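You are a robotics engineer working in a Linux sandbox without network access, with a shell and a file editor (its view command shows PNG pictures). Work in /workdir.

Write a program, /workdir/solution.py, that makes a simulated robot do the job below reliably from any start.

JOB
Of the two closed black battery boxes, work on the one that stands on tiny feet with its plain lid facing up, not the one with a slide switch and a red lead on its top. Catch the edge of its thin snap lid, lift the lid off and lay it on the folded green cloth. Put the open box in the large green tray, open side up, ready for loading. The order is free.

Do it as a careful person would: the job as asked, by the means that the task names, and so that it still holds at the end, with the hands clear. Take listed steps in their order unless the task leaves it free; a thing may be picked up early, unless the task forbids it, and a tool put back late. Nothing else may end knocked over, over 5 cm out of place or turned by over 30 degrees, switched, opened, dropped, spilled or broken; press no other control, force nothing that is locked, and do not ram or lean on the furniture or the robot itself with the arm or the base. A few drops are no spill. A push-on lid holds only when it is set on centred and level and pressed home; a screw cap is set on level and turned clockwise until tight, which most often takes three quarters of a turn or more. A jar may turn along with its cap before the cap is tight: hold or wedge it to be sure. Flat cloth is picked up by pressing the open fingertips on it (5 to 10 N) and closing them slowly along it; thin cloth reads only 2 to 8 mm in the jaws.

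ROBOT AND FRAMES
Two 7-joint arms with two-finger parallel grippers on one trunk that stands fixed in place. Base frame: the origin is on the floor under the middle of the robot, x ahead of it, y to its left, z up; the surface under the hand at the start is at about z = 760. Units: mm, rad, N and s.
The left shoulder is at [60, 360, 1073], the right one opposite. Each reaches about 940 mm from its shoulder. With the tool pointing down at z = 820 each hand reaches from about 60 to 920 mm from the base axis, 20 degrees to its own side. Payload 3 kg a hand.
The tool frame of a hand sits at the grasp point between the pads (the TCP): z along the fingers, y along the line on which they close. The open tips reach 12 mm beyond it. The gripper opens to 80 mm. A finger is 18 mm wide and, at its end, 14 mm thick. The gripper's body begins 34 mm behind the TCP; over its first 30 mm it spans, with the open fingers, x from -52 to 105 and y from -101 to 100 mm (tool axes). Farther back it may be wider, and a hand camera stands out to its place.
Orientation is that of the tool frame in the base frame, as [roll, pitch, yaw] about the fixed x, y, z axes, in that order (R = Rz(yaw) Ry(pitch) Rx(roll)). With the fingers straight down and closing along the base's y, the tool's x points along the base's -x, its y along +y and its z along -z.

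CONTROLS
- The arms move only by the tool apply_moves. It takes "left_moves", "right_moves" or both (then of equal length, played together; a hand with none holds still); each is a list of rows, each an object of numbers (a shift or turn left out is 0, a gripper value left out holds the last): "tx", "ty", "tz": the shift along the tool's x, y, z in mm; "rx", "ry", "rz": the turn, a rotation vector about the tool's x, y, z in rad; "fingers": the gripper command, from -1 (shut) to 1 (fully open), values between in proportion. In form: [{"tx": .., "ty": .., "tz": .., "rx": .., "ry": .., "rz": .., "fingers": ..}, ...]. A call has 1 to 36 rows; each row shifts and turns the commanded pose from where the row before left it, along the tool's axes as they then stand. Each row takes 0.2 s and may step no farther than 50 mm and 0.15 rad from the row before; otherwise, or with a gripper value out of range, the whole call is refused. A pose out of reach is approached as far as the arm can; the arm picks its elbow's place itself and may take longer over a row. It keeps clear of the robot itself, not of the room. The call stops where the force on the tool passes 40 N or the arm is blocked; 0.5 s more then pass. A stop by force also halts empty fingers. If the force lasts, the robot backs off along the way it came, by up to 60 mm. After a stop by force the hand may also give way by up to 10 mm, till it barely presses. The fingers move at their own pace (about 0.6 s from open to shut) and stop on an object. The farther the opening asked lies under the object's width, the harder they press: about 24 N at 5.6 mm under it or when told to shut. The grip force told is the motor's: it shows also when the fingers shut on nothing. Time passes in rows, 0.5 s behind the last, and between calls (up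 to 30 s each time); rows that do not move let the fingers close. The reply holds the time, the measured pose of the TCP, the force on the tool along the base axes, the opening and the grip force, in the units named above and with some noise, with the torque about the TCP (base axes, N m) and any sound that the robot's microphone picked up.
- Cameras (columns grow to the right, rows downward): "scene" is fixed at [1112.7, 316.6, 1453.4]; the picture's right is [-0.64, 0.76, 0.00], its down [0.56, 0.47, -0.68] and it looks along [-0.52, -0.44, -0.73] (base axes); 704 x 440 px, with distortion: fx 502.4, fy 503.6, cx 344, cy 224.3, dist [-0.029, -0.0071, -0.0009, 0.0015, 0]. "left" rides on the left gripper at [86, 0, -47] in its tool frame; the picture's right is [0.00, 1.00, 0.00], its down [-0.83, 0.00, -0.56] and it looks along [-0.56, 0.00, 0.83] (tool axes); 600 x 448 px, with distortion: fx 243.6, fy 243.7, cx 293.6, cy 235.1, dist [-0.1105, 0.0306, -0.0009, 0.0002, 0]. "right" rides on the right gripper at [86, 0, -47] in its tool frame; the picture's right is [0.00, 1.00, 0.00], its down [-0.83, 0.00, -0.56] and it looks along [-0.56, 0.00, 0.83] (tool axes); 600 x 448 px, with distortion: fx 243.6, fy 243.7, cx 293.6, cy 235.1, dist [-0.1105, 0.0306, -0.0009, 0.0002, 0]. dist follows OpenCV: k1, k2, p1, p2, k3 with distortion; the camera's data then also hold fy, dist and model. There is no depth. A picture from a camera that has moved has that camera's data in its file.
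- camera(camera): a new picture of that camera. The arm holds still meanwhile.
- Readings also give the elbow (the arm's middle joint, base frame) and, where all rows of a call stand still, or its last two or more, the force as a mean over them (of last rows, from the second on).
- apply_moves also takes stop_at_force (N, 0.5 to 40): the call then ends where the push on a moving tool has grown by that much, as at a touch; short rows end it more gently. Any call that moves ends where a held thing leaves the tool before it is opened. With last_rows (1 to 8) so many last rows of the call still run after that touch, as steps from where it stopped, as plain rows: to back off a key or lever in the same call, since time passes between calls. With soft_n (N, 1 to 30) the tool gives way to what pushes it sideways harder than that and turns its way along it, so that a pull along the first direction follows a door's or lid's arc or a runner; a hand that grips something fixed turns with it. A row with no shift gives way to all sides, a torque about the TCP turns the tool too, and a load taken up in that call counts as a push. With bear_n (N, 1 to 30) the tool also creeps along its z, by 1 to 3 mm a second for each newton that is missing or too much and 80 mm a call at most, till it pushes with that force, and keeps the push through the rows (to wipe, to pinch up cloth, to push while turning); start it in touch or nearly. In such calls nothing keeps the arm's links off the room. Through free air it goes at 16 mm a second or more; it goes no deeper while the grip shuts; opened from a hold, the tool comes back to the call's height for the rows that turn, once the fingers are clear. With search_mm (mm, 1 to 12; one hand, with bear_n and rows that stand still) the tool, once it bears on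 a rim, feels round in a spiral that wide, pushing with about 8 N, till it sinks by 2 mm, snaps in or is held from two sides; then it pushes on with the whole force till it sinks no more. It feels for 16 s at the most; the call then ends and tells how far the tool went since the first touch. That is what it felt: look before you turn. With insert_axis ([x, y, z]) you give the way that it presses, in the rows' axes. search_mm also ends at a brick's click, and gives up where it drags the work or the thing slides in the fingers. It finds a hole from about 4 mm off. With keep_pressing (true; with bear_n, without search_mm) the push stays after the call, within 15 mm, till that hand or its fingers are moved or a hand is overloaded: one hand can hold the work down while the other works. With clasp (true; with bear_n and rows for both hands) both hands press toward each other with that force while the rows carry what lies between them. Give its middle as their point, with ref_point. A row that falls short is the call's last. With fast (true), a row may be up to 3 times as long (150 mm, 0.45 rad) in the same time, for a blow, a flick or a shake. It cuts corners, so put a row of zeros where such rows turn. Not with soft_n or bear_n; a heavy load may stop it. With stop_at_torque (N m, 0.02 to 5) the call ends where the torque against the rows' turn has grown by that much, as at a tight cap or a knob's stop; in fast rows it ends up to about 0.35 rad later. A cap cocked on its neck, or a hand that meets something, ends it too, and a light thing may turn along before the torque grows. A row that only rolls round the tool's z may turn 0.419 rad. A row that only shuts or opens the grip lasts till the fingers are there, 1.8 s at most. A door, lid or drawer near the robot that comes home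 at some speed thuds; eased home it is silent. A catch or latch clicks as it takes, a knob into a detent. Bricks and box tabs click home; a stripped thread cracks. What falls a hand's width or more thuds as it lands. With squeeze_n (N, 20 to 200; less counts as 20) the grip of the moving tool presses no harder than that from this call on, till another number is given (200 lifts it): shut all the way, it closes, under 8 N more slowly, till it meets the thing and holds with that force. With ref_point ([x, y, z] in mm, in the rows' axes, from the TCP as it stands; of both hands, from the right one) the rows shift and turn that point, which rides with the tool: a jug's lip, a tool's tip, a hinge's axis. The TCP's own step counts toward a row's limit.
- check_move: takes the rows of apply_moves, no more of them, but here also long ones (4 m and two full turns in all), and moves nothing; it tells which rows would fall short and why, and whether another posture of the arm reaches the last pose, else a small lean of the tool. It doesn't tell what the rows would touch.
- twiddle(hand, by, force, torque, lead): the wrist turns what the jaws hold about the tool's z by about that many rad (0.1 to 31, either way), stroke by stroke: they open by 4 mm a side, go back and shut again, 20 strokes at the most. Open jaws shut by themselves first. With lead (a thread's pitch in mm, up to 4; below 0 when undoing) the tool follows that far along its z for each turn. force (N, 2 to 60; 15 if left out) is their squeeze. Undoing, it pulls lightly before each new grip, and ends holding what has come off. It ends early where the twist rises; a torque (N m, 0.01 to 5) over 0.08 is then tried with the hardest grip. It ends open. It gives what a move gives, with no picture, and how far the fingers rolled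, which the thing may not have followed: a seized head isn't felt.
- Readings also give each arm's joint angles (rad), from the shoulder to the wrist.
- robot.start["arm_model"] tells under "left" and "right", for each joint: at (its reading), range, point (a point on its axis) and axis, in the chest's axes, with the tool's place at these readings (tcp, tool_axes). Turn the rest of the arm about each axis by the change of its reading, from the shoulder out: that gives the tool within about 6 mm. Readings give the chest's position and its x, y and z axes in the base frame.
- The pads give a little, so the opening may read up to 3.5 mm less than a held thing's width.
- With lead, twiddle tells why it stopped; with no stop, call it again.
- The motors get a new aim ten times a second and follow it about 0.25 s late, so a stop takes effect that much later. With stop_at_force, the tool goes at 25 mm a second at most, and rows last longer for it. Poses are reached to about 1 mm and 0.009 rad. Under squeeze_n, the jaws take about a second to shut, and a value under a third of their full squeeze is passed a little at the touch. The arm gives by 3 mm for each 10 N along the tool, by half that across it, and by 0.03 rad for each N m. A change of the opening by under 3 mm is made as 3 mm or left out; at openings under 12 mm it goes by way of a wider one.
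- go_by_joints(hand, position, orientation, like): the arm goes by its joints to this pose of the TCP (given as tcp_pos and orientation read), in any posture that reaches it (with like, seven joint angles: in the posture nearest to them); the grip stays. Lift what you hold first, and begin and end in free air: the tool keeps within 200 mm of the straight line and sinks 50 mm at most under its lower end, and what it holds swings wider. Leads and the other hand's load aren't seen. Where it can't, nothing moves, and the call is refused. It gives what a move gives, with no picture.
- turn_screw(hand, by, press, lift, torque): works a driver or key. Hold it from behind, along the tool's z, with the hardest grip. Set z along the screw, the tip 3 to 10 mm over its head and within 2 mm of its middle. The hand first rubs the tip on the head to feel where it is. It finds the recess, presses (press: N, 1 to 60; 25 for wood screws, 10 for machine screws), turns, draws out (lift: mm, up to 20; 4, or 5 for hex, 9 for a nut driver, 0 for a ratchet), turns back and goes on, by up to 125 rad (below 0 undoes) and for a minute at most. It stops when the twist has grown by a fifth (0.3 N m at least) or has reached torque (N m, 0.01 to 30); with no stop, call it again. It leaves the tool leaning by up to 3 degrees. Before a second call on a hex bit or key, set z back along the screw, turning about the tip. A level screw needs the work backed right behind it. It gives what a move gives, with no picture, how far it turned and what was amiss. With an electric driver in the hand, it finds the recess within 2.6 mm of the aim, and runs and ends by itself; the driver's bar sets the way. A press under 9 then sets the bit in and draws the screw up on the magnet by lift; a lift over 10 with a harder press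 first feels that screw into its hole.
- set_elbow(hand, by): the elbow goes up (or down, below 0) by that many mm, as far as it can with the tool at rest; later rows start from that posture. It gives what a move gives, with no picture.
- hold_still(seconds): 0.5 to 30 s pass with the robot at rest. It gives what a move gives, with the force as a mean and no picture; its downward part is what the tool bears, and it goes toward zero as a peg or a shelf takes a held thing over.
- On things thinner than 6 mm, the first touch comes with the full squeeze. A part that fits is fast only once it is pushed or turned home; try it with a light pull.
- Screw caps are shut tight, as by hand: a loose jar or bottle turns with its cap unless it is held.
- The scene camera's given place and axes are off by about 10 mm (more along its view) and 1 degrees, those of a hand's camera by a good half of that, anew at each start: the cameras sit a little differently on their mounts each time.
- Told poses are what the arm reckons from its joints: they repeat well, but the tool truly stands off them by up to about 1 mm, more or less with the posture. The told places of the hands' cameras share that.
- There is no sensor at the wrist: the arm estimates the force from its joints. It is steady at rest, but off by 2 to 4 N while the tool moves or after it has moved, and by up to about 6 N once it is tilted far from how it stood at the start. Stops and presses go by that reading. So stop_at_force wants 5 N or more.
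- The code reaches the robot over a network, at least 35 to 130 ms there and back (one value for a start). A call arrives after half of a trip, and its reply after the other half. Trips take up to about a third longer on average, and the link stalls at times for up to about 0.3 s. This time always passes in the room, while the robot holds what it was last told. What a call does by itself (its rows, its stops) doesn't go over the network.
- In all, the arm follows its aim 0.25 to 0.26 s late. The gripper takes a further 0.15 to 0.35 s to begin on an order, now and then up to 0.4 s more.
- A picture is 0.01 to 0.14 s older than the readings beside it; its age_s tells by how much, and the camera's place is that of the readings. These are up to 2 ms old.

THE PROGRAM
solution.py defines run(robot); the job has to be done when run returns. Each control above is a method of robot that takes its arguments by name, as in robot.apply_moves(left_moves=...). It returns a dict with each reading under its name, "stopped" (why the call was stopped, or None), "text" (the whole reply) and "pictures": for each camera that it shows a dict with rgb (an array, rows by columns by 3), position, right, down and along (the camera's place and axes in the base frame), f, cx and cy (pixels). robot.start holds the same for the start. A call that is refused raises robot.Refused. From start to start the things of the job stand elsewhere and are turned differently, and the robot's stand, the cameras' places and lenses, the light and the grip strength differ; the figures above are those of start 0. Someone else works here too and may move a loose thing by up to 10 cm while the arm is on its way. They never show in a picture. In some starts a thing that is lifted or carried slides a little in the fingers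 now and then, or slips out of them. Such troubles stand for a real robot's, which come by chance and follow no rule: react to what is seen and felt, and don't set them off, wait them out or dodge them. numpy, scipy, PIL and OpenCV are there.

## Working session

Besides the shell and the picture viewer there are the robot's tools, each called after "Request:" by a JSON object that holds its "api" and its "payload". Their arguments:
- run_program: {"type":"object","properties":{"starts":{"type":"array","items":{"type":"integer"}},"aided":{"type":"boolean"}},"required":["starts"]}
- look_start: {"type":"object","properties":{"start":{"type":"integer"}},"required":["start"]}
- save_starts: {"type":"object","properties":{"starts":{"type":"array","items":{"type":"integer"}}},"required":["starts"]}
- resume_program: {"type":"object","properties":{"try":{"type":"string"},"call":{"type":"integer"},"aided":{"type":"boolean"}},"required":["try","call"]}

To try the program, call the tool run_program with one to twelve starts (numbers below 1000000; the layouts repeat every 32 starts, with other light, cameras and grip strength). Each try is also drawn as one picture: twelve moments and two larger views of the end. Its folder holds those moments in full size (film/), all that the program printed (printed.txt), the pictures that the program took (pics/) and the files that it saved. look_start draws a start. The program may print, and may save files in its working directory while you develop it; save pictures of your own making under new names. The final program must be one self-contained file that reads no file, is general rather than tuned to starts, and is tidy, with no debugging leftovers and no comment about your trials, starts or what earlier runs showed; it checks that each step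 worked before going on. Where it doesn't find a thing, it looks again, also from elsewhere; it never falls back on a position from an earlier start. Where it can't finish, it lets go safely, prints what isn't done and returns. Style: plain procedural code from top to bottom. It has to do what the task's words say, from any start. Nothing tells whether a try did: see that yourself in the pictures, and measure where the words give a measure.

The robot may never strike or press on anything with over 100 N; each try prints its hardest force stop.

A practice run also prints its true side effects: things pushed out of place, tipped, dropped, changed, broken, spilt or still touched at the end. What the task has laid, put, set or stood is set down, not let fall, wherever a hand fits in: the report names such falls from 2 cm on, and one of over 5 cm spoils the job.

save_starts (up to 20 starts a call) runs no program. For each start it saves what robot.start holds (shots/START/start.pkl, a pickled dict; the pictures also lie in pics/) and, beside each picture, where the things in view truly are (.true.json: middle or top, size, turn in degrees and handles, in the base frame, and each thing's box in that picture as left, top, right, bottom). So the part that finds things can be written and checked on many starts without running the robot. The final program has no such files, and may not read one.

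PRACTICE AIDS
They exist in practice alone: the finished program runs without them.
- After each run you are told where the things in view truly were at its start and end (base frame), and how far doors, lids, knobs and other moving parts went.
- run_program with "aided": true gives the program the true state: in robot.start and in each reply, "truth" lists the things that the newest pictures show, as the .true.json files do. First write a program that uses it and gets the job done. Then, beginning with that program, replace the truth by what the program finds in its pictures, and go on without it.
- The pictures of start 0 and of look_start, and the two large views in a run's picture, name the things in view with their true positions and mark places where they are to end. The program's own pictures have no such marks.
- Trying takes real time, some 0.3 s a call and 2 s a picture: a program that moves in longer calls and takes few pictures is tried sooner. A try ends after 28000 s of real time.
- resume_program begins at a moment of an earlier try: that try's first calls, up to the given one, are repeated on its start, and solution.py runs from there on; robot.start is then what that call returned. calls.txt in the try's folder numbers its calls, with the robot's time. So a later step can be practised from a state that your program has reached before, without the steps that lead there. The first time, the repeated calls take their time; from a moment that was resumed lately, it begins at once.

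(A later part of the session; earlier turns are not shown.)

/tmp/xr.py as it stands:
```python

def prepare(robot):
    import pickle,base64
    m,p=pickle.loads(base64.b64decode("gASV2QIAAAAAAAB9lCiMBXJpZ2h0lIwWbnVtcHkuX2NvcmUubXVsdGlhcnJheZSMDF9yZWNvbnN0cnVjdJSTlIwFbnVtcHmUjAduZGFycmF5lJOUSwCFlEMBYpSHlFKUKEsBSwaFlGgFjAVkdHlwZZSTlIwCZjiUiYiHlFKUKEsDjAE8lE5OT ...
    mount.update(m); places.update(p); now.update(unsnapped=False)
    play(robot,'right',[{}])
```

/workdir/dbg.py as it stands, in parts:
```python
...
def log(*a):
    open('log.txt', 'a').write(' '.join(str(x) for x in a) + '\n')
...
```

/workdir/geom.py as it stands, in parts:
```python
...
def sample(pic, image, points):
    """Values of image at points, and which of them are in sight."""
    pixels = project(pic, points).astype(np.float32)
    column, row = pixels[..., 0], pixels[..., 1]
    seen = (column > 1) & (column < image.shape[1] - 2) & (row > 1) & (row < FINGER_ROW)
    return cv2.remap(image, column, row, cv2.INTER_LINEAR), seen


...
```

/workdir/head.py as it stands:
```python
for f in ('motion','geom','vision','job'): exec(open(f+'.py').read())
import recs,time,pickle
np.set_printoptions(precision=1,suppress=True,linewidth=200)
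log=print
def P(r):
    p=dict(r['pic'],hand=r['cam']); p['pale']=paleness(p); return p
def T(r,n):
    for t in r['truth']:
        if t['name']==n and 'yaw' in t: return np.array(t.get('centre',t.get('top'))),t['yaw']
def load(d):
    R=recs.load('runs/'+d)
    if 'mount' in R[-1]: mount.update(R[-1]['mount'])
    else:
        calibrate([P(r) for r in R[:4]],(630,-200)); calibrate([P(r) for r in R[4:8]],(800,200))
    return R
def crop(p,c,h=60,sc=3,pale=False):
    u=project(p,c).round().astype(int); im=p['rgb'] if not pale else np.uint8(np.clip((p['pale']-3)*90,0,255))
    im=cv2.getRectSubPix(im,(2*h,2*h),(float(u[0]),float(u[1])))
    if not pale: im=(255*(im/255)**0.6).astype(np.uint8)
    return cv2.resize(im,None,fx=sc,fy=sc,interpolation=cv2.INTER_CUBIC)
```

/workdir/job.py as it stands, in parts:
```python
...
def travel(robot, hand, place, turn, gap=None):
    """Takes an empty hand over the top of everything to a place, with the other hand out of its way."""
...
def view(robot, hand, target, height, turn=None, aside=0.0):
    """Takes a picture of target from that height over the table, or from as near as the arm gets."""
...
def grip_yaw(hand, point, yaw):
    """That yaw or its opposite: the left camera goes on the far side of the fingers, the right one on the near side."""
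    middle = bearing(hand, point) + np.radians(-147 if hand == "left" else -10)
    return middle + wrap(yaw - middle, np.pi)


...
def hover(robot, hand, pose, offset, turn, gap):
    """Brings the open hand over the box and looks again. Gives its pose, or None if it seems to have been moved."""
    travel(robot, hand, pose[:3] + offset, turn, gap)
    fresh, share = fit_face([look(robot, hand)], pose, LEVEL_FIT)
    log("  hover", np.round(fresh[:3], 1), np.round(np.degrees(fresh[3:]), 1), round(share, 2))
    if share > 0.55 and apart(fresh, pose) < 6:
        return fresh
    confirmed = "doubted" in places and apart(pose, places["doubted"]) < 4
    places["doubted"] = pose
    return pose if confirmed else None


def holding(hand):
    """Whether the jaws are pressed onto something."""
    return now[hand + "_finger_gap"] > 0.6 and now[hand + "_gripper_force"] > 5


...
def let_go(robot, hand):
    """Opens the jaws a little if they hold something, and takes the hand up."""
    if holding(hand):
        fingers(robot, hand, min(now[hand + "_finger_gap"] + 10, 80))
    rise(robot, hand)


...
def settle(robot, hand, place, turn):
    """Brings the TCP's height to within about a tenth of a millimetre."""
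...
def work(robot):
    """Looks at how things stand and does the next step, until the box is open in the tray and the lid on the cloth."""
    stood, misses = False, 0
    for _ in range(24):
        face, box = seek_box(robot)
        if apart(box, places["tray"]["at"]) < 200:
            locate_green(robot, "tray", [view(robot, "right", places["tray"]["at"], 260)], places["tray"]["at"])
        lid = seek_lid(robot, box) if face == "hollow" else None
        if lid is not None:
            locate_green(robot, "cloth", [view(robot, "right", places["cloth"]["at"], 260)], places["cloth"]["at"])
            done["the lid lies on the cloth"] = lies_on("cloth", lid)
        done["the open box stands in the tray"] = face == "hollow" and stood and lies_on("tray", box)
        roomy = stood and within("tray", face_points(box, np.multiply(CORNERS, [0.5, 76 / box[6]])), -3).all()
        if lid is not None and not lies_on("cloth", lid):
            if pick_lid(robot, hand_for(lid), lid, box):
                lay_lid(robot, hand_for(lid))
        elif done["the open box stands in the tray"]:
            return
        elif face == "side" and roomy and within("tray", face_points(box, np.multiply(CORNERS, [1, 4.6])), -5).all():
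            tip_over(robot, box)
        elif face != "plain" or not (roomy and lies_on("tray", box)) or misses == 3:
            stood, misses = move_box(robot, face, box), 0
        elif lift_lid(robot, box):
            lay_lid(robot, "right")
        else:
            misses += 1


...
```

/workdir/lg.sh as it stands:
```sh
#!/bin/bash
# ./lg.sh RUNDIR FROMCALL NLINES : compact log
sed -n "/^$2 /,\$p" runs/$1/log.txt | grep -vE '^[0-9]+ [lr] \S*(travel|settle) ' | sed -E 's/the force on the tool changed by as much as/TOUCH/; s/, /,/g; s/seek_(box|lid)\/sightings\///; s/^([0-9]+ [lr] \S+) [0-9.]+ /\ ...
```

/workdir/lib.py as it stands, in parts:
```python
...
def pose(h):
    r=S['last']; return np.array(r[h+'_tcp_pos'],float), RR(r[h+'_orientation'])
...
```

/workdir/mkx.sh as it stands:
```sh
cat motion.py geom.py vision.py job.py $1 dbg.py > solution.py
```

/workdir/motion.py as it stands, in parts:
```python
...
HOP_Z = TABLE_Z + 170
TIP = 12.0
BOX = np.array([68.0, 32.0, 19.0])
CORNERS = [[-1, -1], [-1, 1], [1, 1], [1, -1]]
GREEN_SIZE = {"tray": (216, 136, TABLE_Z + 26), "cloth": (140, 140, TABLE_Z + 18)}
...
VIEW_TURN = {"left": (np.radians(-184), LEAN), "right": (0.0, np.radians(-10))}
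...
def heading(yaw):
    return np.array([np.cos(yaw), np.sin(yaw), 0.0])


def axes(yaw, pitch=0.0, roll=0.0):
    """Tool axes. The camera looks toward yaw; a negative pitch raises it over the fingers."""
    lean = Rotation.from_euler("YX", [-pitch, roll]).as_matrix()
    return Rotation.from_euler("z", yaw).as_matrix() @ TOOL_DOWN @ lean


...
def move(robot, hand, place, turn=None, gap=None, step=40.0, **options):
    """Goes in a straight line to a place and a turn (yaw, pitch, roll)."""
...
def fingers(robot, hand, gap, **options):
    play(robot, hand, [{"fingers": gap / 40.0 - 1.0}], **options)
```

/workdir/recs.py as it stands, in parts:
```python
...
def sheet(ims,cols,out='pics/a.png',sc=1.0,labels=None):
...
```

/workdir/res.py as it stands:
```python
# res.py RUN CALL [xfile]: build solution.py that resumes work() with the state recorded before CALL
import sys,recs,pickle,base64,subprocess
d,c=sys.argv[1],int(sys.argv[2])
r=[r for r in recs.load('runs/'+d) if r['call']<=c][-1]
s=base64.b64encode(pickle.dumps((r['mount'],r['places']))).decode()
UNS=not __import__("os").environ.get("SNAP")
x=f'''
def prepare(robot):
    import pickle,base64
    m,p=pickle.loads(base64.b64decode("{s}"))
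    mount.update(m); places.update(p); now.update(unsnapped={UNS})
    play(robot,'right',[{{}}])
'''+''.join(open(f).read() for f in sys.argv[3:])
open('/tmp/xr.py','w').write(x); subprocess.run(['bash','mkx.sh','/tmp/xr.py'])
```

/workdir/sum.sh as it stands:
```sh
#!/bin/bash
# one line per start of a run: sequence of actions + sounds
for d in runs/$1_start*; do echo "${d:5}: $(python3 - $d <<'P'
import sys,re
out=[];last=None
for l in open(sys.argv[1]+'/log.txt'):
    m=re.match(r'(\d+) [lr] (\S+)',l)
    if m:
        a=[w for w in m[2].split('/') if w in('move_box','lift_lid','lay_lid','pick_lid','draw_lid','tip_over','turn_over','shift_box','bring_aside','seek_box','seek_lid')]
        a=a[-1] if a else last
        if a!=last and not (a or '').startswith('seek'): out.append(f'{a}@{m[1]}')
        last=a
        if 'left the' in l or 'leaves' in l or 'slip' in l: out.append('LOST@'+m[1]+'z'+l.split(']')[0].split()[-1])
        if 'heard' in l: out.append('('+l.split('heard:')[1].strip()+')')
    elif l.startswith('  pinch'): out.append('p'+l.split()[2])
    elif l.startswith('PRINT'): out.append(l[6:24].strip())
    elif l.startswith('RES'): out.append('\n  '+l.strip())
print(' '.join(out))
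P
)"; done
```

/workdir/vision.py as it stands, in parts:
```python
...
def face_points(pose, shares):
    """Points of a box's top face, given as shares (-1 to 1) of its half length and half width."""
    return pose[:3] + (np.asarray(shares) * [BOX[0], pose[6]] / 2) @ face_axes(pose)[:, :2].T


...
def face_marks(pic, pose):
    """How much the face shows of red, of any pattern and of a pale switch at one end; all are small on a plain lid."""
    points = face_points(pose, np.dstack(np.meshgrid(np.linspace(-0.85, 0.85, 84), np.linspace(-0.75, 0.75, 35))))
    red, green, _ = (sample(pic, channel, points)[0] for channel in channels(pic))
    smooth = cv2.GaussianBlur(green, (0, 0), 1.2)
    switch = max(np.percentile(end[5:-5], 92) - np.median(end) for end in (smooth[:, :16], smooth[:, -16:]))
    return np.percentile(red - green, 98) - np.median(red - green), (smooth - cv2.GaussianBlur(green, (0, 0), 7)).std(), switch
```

View /workdir/start0/pics/000_scene.png

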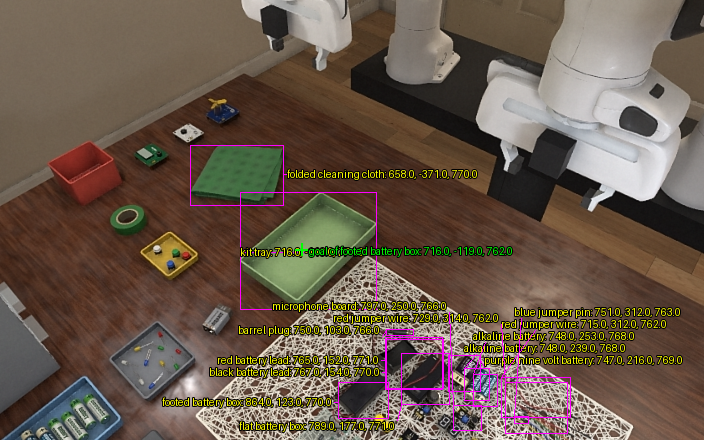

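```bash
cd /workdir; python3 - <<'P'
exec(open('head.py').read())
R=load('044_start40')
ims=[];L=[]
I=[r for r in R if 'tip_over' in r['who']][:6]
for k,r in enumerate(I):
    p=P(r); pose=r['places']['box']; way=(-1,1)[k%2]; yaw=grip_yaw('right',pose,pose[3])
    middle = pose[:3] + way * pose[6] / 2 * heading(yaw + np.pi / 2) - [0, 0, BOX[1] / 2]
    f=np.array([*middle, yaw, 0, np.pi / 2, BOX[1] - 3])
    pts=face_points(f,np.dstack(np.meshgrid(np.linspace(-1.2,1.2,200),np.linspace(-1.5,1.5,110))))
    im=sample(p,p['rgb'].astype(np.float32),pts)[0]; im=np.uint8(np.clip(im/np.median(im[40:70,40:160])*90,0,255)).copy()
    cv2.rectangle(im,(29,27),(171,83),(255,0,0),1)
    ims.append(im); L.append(str(way))
recs.sheet(ims,6,labels=L)
P
```

```text
(no output)
```

View /workdir/pics/a.png

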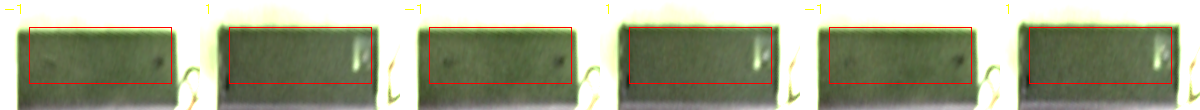

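```bash
cd /workdir; cat > ed.py <<'P'
s=open('job.py').read()
def sub(a,b):
    global s
    assert s.count(a)==1,(a,s.count(a))
    s=s.replace(a,b)
def fun(name,text):
    global s
    a=s.index('def '+name+'('); b=s.find('\n\n\ndef ',a); b=len(s)-1 if b<0 else b
    s=s[:a]+text.strip('\n')+s[b:]
def save(): open('job.py','w').write(s)
P
python3 - <<'P'
exec(open('ed.py').read())
fun('tip_over','''
def underside_way(robot, pose):
    """Looks at both flanks of the box that lies on its side. Gives the direction in which the one with the switch faces."""
    yaw, unlike = grip_yaw("right", pose, pose[3]), {}
    for way in (-1, 1):
        pic = view(robot, "right", pose, 170, (yaw, VIEW_TURN["right"][1]), 110 * way)
        middle = pose[:3] + way * pose[6] / 2 * heading(yaw + np.pi / 2) - [0, 0, 12]
        marks = face_marks(pic, np.array([*middle, yaw, 0, np.pi / 2, BOX[1] - 3]))
        log("  flank", way, *[round(float(m), 3) for m in marks])
        unlike[way] = np.abs(np.log(np.maximum(marks[1:], 0.01) / [0.08, 0.3])).sum()
    return yaw + min(unlike, key=unlike.get) * np.pi / 2


def tip_over(robot, pose):
    """Takes the box that lies on its side by its ends, tilts it past its balance toward its underside, and lets it settle."""
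    hand, way = "right", underside_way(robot, pose)
    yaw = grip_yaw(hand, pose, way)
    first, last = np.radians(-8 + np.array([23, -23]) * np.cos(yaw - way))
    grip = pose[:3] - 7 * axes(yaw, first)[:, 2]
    edge = pose[:3] + pose[6] / 2 * heading(way) - [0, 0, BOX[1]]
    tilted = edge - 20 * heading(way) + axes(yaw, last) @ axes(yaw, first).T @ (grip - edge)
    travel(robot, hand, grip + [0, 0, 40], (yaw, first), 80)
    if move(robot, hand, grip, (yaw, first), step=5, stop_at_force=6):
        fingers(robot, hand, 0, squeeze_n=20)
        if holding(hand) and move(robot, hand, grip + [0, 0, 10], (yaw, first), step=5):
            move(robot, hand, tilted + [0, 0, 10], (yaw, last), step=4)
            move(robot, hand, tilted + [0, 0, 1], (yaw, last), step=2, stop_at_force=5)
    let_go(robot, hand)
''')
sub("for _ in range(24):\n        face","for _ in range(ROUNDS):\n        face")
save()
s=open('motion.py').read()
s=s.replace("TIP = 12.0\n","TIP = 12.0\nROUNDS = 24\n")
open('motion.py','w').write(s)
P
echo "ROUNDS=6" > x9.py; sed -i 's/np.round(np.degrees(fresh\[3:\]), 1)/np.round(np.degrees(fresh[3:6]), 1)/' job.py; SNAP=1 python3 res.py 038_start40 61 x9.py
```

```text
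(no output)
```

Request:
{"api": "resume_program", "payload": {"try": "038_start40", "call": 61, "aided": true}}

```text
start 40: the program ran to its end; ended at 232 s after 81 calls; force stops 0; side effects: none; picture: runs/045_start40/film.png
truly, at the start (base frame, mm): footed battery box middle [764.0, 123.0, 770.0], turned -94.0 degrees; folded cleaning cloth middle [612.0, -357.0, 770.0], turned -75.0 degrees; kit tray top [563.0, -99.0, 763.0], turned 177.0 degrees; purple nine volt battery middle [647.0, 216.0, 769.0], turned -89.0 degrees; alkaline battery middle [648.0, 253.0, 768.0], turned 3.0 degrees; alkaline battery middle [648.0, 239.0, 768.0], turned 3.0 degrees; red jumper wire middle [615.0, 312.0, 762.0]; red jumper wire middle [629.0, 314.0, 762.0]; red button cap middle [773.0, -273.0, 773.0], slid to -0.0 (shut 0.0, open 0.0); green button cap middle [781.0, -293.0, 773.0], slid to -0.0 (shut 0.0, open 0.0); black jumper wire middle [620.0, 353.0, 762.0]; red battery lead middle [665.0, 152.0, 771.0]; black battery lead middle [667.0, 154.0, 770.0]; orange jumper wire middle [636.0, 354.0, 762.0]; white button cap middle [798.0, -325.0, 773.0], slid to -0.0 (shut 0.0, open 0.0); buttons tray middle [790.0, -300.0, 767.0], turned -90.0 degrees
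truly, at the end (base frame, mm): footed battery box middle [510.0, -100.0, 771.0], turned -116.0 degrees; folded cleaning cloth middle [612.0, -357.0, 770.0], turned -75.0 degrees; kit tray top [564.0, -99.0, 763.0], turned 177.0 degrees; propeller middle [458.0, -566.0, 804.0], turned to 0.0 degrees (shut 0.0, open 360.0); motor module middle [450.0, -560.0, 780.0], turned -90.0 degrees; lamp module middle [550.0, -560.0, 775.0], turned -90.0 degrees; red jumper wire middle [615.0, 312.0, 762.0]; black jumper wire middle [620.0, 353.0, 762.0]; red jumper wire middle [629.0, 314.0, 762.0]; orange jumper wire middle [636.0, 354.0, 762.0]; green jumper wire middle [642.0, 358.0, 762.0]; white jumper wire middle [648.0, 353.0, 762.0]; blue jumper wire middle [655.0, 358.0, 762.0]; alkaline battery middle [648.0, 253.0, 768.0], turned 3.0 degrees; yellow jumper wire middle [661.0, 348.0, 762.0]; alkaline battery middle [648.0, 239.0, 768.0], turned 3.0 degrees
truly, parts that move: red button cap slides from 0 (shut) to 0 (open) mm: -0 at the start, -0 to -0 on the way, -0 at the end; green button cap slides from 0 (shut) to 0 (open) mm: -0 at the start, -0 to -0 on the way, -0 at the end; white button cap slides from 0 (shut) to 0 (open) mm: -0 at the start, -0 to -0 on the way, -0 at the end; footed battery box switch slides from -3 (shut) to 0 (open) mm: -3 at the start, -3 to -3 on the way, -3 at the end; blue button cap slides from 0 (shut) to 0 (open) mm: -0 at the start, -0 to -0 on the way, -0 at the end; propeller turns from 0 (shut) to 360 (open) degrees: 0 at the start, 0 to 0 on the way, 0 at the end
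Done: the lid lies on the cloth
Done: the open box stands in the tray
```

```bash
cd /workdir; ./sum.sh 045; ./lg.sh 045_start40 28 26
```

```text
045_start40: move_box@8 tip_over@29 lift_lid@47 (pop) p2.1 lay_lid@62 Done: the lid lies Done: the open box
28 r view (box[514,-91,779],87,91) (lid[511,-100,779],87,91)
30 r tip_over/underside_way (box[514,-91,779],87,91) (lid[511,-100,779],87,91)
 flank -1 0.035 0.029 0.064
32 r tip_over/underside_way (box[514,-91,779],87,91) (lid[511,-100,779],87,91)
 flank 1 0.035 0.05 0.372
34 r tip_over [513.1,-93.7,799.2] [3.14,0.264,-1.878] [0.9,0.2,2.8] g 80.1 0.0 
35 r tip_over/fingers [513.4,-93.9,799.2] [3.142,0.264,-1.878] [0.6,0.2,2.1] g 67.6 18.4 
36 r tip_over [513.2,-93.9,809.8] [3.142,0.264,-1.878] [1.2,0.5,-0.7] g 67.6 17.8 
37 r tip_over [516.8,-82.5,805.1] [-3.138,-0.546,-1.888] [2.5,-1.9,1.4] g 67.6 18.5 
38 r tip_over [516.3,-83.1,796.7] [-3.138,-0.545,-1.88] [2.4,-1.2,3.0] g 67.6 18.6 
39 r tip_over/let_go/fingers [516.4,-83.2,796.7] [3.135,-0.543,-1.875] [2.5,-1.0,2.8] g 77.5 0.0 
40 r tip_over/let_go/rise [516.1,-83.0,835.0] [3.135,-0.543,-1.875] [1.4,-1.2,1.0] g 77.5 0.1 
42 r inspect (box[509,-101,771],-115,1) (lid[509,-101,781],-115,1)
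 thing plain [ 508.9 -100.1 779.1] [154.7 -0.4 0.4] 1.0 0.02 0.03 0.09
46 r view (box[509,-101,771],-115,1) (lid[509,-101,781],-115,1)
48 r lift_lid/hover (box[509,-101,771],-115,1) (lid[509,-101,781],-115,1)
 hover [509.4 -99.9 779.2] [154.8 -0.4 0.4] 0.98
49 r lift_lid/feel_top [509.6,-99.5,800.1] [3.136,-0.003,2.702] [-0.3,-0.9,0.9] g 15.3 0.1 
50 r lift_lid/feel_top [509.2,-99.8,794.2] [3.138,0.003,2.702] [0.8,-0.7,2.3] g 15.3 0.1 TOUCH 
51 r lift_lid/feel_top [509.2,-99.7,794.1] [3.138,0.003,2.702] [0.8,-0.8,2.4] g 15.3 0.1 TOUCH 
52 r lift_lid/feel_top [510.4,-99.2,793.6] [3.136,0.005,2.702] [-0.4,-1.0,12.3] g 15.1 0.0 
53 r lift_lid/feel_top [510.0,-99.6,793.9] [3.138,0.003,2.702] [0.7,-0.7,4.1] g 15.3 0.0 
54 r lift_lid [509.0,-99.9,799.2] [-3.136,0.002,2.702] [0.7,-1.2,-0.2] g 15.3 0.1 
55 r lift_lid/fingers [509.0,-99.9,799.2] [-3.136,0.002,2.702] [0.8,-1.2,-0.1] g 42.4 0.1 
58 r lift_lid/fingers [509.4,-100.0,791.9] [3.14,-0.003,2.704] [0.9,-1.6,1.2] g 32.0 22.8 heard: pop
 pinch 793.9 2.1 2.2 2.0 32.0 True
```

```bash
cd /workdir; echo "ROUNDS=8" > x9.py; python3 res.py 037_start31 18 x9.py
```

```text
(no output)
```

Request:
{"api": "resume_program", "payload": {"try": "037_start31", "call": 18, "aided": true}}

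```text
start 31: the program ran to its end; ended at 256 s after 120 calls; force stops 0; side effects: none; picture: runs/046_start31/film.png
truly, at the start (base frame, mm): footed battery box middle [814.0, 173.0, 770.0], turned -94.0 degrees; folded cleaning cloth middle [646.0, -319.0, 770.0], turned 94.0 degrees; kit tray top [583.0, -90.0, 763.0], turned -90.0 degrees; purple nine volt battery middle [697.0, 266.0, 769.0], turned -89.0 degrees; red battery lead middle [715.0, 202.0, 771.0]; alkaline battery middle [698.0, 289.0, 768.0], turned 3.0 degrees; barrel plug middle [700.0, 153.0, 766.0], turned 107.0 degrees; black battery lead middle [717.0, 204.0, 770.0]; kit tray middle [583.0, -90.0, 775.0], turned -90.0 degrees; alkaline battery middle [698.0, 303.0, 768.0], turned 3.0 degrees; red jumper wire middle [665.0, 362.0, 762.0]; flat battery box lid middle [739.0, 227.0, 762.0], turned 86.0 degrees; nine volt holder middle [734.0, 175.0, 771.0], turned -99.0 degrees; red jumper wire middle [679.0, 364.0, 762.0]; flat battery box middle [739.0, 227.0, 771.0], turned 86.0 degrees; black holder lead middle [744.0, 144.0, 764.0]
truly, at the end (base frame, mm): footed battery box middle [585.0, -44.0, 771.0], turned 180.0 degrees; folded cleaning cloth middle [645.0, -319.0, 770.0], turned 94.0 degrees; kit tray top [583.0, -93.0, 763.0], turned -90.0 degrees; propeller middle [508.0, -516.0, 804.0], turned to 0.0 degrees (shut 0.0, open 360.0); motor module middle [500.0, -510.0, 780.0], turned -90.0 degrees; lamp module middle [600.0, -510.0, 775.0], turned -90.0 degrees; alkaline battery middle [698.0, 303.0, 768.0], turned 3.0 degrees; alkaline battery middle [698.0, 289.0, 768.0], turned 3.0 degrees; purple nine volt battery middle [697.0, 267.0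, 769.0], turned -89.0 degrees; voltmeter module middle [700.0, -510.0, 771.0], turned -90.0 degrees; footed battery box lid middle [624.0, -330.0, 781.0], turned -51.0 degrees; red battery lead middle [715.0, 202.0, 771.0]; microphone board middle [747.0, 301.0, 766.0], turned -90.0 degrees; black battery lead middle [717.0, 204.0, 770.0]; flat battery box middle [739.0, 228.0, 771.0], turned 86.0 degrees; digit display middle [777.0, 302.0, 767.0], turned -93.0 degrees
truly, parts that move: red button cap slides from 0 (shut) to 0 (open) mm: -0 at the start, -0 to -0 on the way, -0 at the end; green button cap slides from 0 (shut) to 0 (open) mm: -0 at the start, -0 to -0 on the way, -0 at the end; blue button cap slides from 0 (shut) to 0 (open) mm: -0 at the start, -0 to -0 on the way, -0 at the end; white button cap slides from 0 (shut) to 0 (open) mm: -0 at the start, -0 to -0 on the way, -0 at the end; propeller turns from 0 (shut) to 360 (open) degrees: 0 at the start, 0 to 0 on the way, 0 at the end; yellow button cap slides from 0 (shut) to 0 (open) mm: -0 at the start, -0 to -0 on the way, -0 at the end; flat battery box switch slides from -3 (shut) to 0 (open) mm: -0 at the start, -0 to -0 on the way, -0 at the end; footed battery box switch slides from -3 (shut) to 0 (open) mm: -3 at the start, -3 to -3 on the way, -3 at the end
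Done: the lid lies on the cloth
Done: the open box stands in the tray
```

```bash
cd /workdir; ./sum.sh 046; ./lg.sh 046_start31 1 75
```

```text
046_start31: move_box@16 turn_over@23 (pop) (thud) move_box@34 move_box@50 turn_over@56 move_box@67 pick_lid@96 lay_lid@101 Done: the lid lies Done: the open box
1 r prepare [499.8,-500.1,999.7] [3.14,-0.18,3.138] [-1.3,0.0,-0.6] g 79.9 0.0 
3 r inspect (box[814,173,770],-94,0) (lid[814,173,779],-94,0)
4 l inspect/travel/rest [539.9,330.2,999.5] [3.135,-0.436,-0.065] [-1.5,-1.2,-0.7] g 79.9 0.0 
8 r seek_box/sightings (box[814,173,770],-94,0)
9 r travel/rest [498.8,-499.9,999.3] [3.138,-0.173,3.14] [-0.6,-0.6,-1.4] g 79.9 0.0 
11 l seek_box/sightings (box[814,173,770],-94,0) (lid[814,173,779],-94,0)
13 l inspect (box[814,173,770],-94,0) (lid[814,173,779],-94,0)
 thing plain [815.5 172.5 777.8] [-4.1 0. 0. ] 0.99 0.04 0.033 0.1
17 l move_box/hover (box[814,173,770],-94,0) (lid[814,173,779],-94,0)
 hover [815. 172.5 777.8] [-4.2 0. 0.1] 0.98
18 l move_box [804.9,173.2,809.1] [-3.14,-0.435,-0.075] [-1.0,-2.1,-0.8] g 41.9 0.0 
19 l move_box [805.4,173.5,778.6] [3.135,-0.438,-0.07] [-1.3,-1.5,-0.7] g 41.9 0.2 
20 l move_box/fingers [805.4,173.5,778.5] [3.135,-0.438,-0.07] [-1.2,-1.5,-1.0] g 32.8 23.0 
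21 l move_box [804.9,173.1,821.6] [-3.14,-0.434,-0.073] [-2.2,-1.4,0.8] g 32.8 23.3 
22 l move_box [797.1,63.5,821.4] [-3.14,-0.434,-0.073] [-2.4,0.2,-0.6] g 32.8 23.1 
23 r move_box/turn_over/rest [500.2,-499.7,999.2] [3.138,-0.173,3.14] [-1.2,-0.5,-1.1] g 79.9 0.1 
24 l move_box/turn_over [796.4,62.8,931.0] [-3.14,-0.434,-0.073] [-3.9,-1.2,-0.1] g 32.8 23.0 
25 l move_box/turn_over [590.4,10.8,979.8] [1.572,0.0,0.433] [-2.3,-2.5,0.4] g 32.8 23.3 heard: pop
26 r move_box/turn_over [620.0,-140.5,979.6] [1.578,-0.002,-3.141] [0.4,1.8,0.1] g 54.0 0.1 
27 r move_box/turn_over [619.9,-45.3,979.6] [1.565,-0.002,-3.14] [0.3,1.0,-1.3] g 54.0 0.0 
28 r move_box/turn_over [620.3,-11.2,980.2] [1.572,0.004,-3.14] [0.6,1.9,-2.0] g 54.0 0.0 
29 r move_box/turn_over/fingers [620.1,-11.0,979.7] [1.574,0.004,-3.14] [0.5,2.0,-2.5] g 32.8 22.9 
30 l move_box/turn_over/fingers [590.4,10.8,979.8] [1.572,0.0,0.433] [-0.5,-1.5,0.7] g 53.6 0.0 
31 l move_box/turn_over [589.9,141.2,979.8] [1.571,-0.004,0.435] [-1.5,-1.1,1.1] g 53.6 0.1 heard: thud
32 l move_box/turn_over/rest [540.2,329.9,998.9] [3.14,-0.436,-0.07] [-0.9,-1.8,-1.5] g 53.6 0.0 
33 r move_box/turn_over [619.9,-10.9,980.4] [3.138,-0.002,3.138] [-0.7,1.2,-2.1] g 32.8 23.0 
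34 r move_box/stand_in_tray [619.7,-11.0,930.0] [3.138,-0.002,3.14] [0.5,0.4,-0.2] g 32.8 23.1 
35 r move_box/stand_in_tray/carry [563.2,-33.9,929.8] [3.141,-0.003,-1.838] [0.8,0.7,-1.3] g 32.8 23.1 
36 r move_box/stand_in_tray/carry (box[557,-55,917],164,175) (lid[586,53,762],-51,1)
37 r move_box/stand_in_tray [563.4,-34.2,835.8] [-3.14,-0.004,-1.829] [0.0,0.2,-0.8] g 32.8 22.8 
38 r move_box/stand_in_tray [587.6,-117.6,801.8] [3.138,0.002,-1.829] [-0.7,-0.3,-0.6] g 32.8 23.2 
39 r move_box/set_down/lower [587.3,-117.4,790.3] [3.138,0.002,-1.827] [0.2,0.0,-0.2] g 32.8 23.1 
40 r move_box/set_down/lower [587.9,-116.9,784.4] [3.14,0.002,-1.831] [0.7,0.4,-0.4] g 32.8 22.7 TOUCH 
41 r move_box/set_down/lower [587.6,-117.2,782.1] [3.138,-0.002,-1.831] [-0.1,0.1,-0.4] g 32.8 23.3 TOUCH 
42 r move_box/set_down/let_go/fingers [587.2,-118.0,782.0] [3.138,0.005,-1.831] [-0.5,0.5,-1.2] g 42.7 0.1 
43 r move_box/set_down/let_go/rise [587.1,-117.7,835.2] [3.138,0.005,-1.831] [-0.6,-0.1,-2.0] g 42.7 0.1 
45 r inspect (box[582,-140,771],165,180) (lid[586,53,762],-51,1)
 thing underside [ 582.5 -138.5 775.5] [74.8 1.2 -4.6] 0.99 0.02 0.068 0.46
49 r view (box[582,-140,771],165,180) (lid[586,53,762],-51,1)
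51 r move_box/hover (box[582,-140,771],165,180) (lid[586,53,762],-51,1)
 hover [ 581.6 -138.4 775.5] [74.7 1.2 -4.6] 0.94
52 r move_box [587.9,-120.0,806.7] [3.141,0.026,-1.834] [-1.3,-0.1,-0.4] g 42.7 0.0 
53 r move_box [587.2,-119.4,776.2] [3.14,0.014,-1.843] [0.0,-0.7,-1.2] g 42.7 0.0 
54 r move_box/fingers [587.1,-119.4,776.3] [3.14,0.014,-1.843] [0.2,-0.6,-1.2] g 32.8 23.2 
55 r move_box [587.3,-119.3,820.8] [-3.142,0.002,-1.834] [-0.1,0.9,-1.9] g 32.8 23.1 
56 l move_box/turn_over/rest [540.1,330.0,1000.1] [3.14,-0.436,-0.07] [-2.1,-1.4,-0.2] g 53.6 0.0 
57 r move_box/turn_over [586.5,-119.5,931.1] [-3.142,0.002,-1.834] [-0.4,-0.4,-1.1] g 32.8 23.0 
58 r move_box/turn_over [621.0,-11.4,979.8] [1.572,0.0,3.138] [0.9,0.5,-1.4] g 32.8 22.8 
59 l move_box/turn_over [590.2,140.4,979.8] [1.572,0.0,0.44] [-0.6,-0.5,0.0] g 53.6 0.1 
60 l move_box/turn_over [590.7,122.8,981.1] [1.581,0.002,0.431] [-1.2,0.8,-0.1] g 53.6 0.0 
61 l move_box/turn_over [588.9,10.2,980.7] [1.572,0.0,0.431] [-1.2,2.2,1.0] g 53.6 0.1 
62 l move_box/turn_over/fingers [588.9,10.3,980.2] [1.574,0.0,0.431] [-1.2,2.6,1.7] g 32.2 23.0 
63 r move_box/turn_over/fingers [620.8,-11.2,980.0] [1.572,0.0,3.138] [0.8,-0.2,-0.6] g 53.8 0.0 
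64 r move_box/turn_over [620.9,-140.9,980.2] [1.572,0.0,3.138] [0.9,1.6,-1.3] g 53.8 0.1 
65 r move_box/turn_over/rest [500.8,-500.8,999.4] [-3.14,-0.173,-3.14] [-0.7,0.4,-1.2] g 53.8 0.1 
66 l move_box/turn_over [591.2,10.6,980.3] [3.138,-0.438,0.004] [-2.1,-2.9,-1.0] g 32.2 23.3 
67 l move_box/stand_in_tray [590.0,10.7,930.0] [3.138,-0.436,0.004] [-1.1,-1.2,0.6] g 32.2 23.0 
68 l move_box/stand_in_tray/carry [600.0,-113.7,930.5] [-3.141,-0.431,-1.583] [-1.3,-2.1,0.3] g 32.2 22.2 
69 l move_box/stand_in_tray/carry (box[600,-124,913],180,4) (lid[586,53,762],-51,1)
70 l move_box/stand_in_tray [599.9,-114.4,835.8] [-3.138,-0.438,-1.585] [-2.8,-1.6,0.9] g 32.2 22.9 
71 l move_box/stand_in_tray [585.5,-33.3,803.1] [3.135,-0.436,-1.579] [-0.7,-2.1,-0.1] g 32.2 22.5 
72 l move_box/set_down/lower [586.0,-33.0,791.7] [3.138,-0.44,-1.58] [-0.9,0.1,3.9] g 32.2 22.5 
73 l move_box/set_down/lower [586.0,-32.9,788.7] [3.138,-0.442,-1.581] [-1.3,-1.8,2.2] g 32.2 22.7 TOUCH 
74 l move_box/set_down/lower [585.8,-33.1,788.8] [3.134,-0.435,-1.579] [0.1,-3.0,2.1] g 32.2 23.3 TOUCH 
75 l move_box/set_down/let_go/fingers [585.7,-33.1,788.7] [3.134,-0.435,-1.578] [-0.1,-3.3,1.3] g 42.1 0.0 
76 l move_box/set_down/let_go/rise [585.3,-33.5,835.5] [3.134,-0.435,-1.578] [0.3,0.5,0.2] g 42.1 0.1 
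77 l inspect/travel/rest [539.2,330.3,999.8] [-3.135,-0.44,-0.073] [-3.1,-0.8,0.4] g 42.1 0.0 
79 r inspect (box[586,-44,771],179,0) (lid[586,53,762],-51,1)
 thing hollow [586.5 -44. 779.1] [89.5 -0.2 -1.5] 0.98 0.08 0.273 0.31
 thing plain [587.2 53.6 761.6] [38.8 0. 1.9] 0.9 0.02 0.035 0.67
83 r view (box[586,-44,771],179,0) (lid[586,53,762],-51,1)
85 r inspect (box[586,-44,771],179,0)
 thing hollow [586.5 -43.4 779.9] [89.3 1.4 -0. ] 0.91 0.07 0.208 0.76
89 r seek_lid/sightings (box[586,-44,771],179,0) (lid[586,53,762],-51,1)
91 r inspect (box[586,-44,771],179,0) (lid[586,53,762],-51,1)
```

```bash
cd /workdir && ls && cat build.sh && wc -l motion.py geom.py vision.py job.py dbg.py
```

```text
aided.py
bak
brief.sh
build.sh
dbg.py
e1.py
e2.py
e3.py
e4.py
e5.py
ed.py
geom.py
head.py
job.py
last.sh
lg.sh
lib.py
logs.sh
mk.sh
mkx.sh
mont.py
motion.py
mounts011.pkl
pics
recs.py
res.py
runs
sheet6.py
shots
solution.py
start0
sum.sh
t_cal.py
t_cast.py
t_col.py
t_find.py
t_open.py
t_ov.py
t_st.py
t_sw.py
t_vis.py
top.py
truth.py
vision.py
x1.py
x2.py
x3.py
x4.py
x5.py
x6.py
x7.py
x8.py
x9.py
cat motion.py geom.py vision.py job.py dbg.py > solution.py; python3 -c "import ast;ast.parse(open('solution.py').read())"
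  112 motion.py
   87 geom.py
  132 vision.py
  584 job.py
   39 dbg.py
  954 total
```

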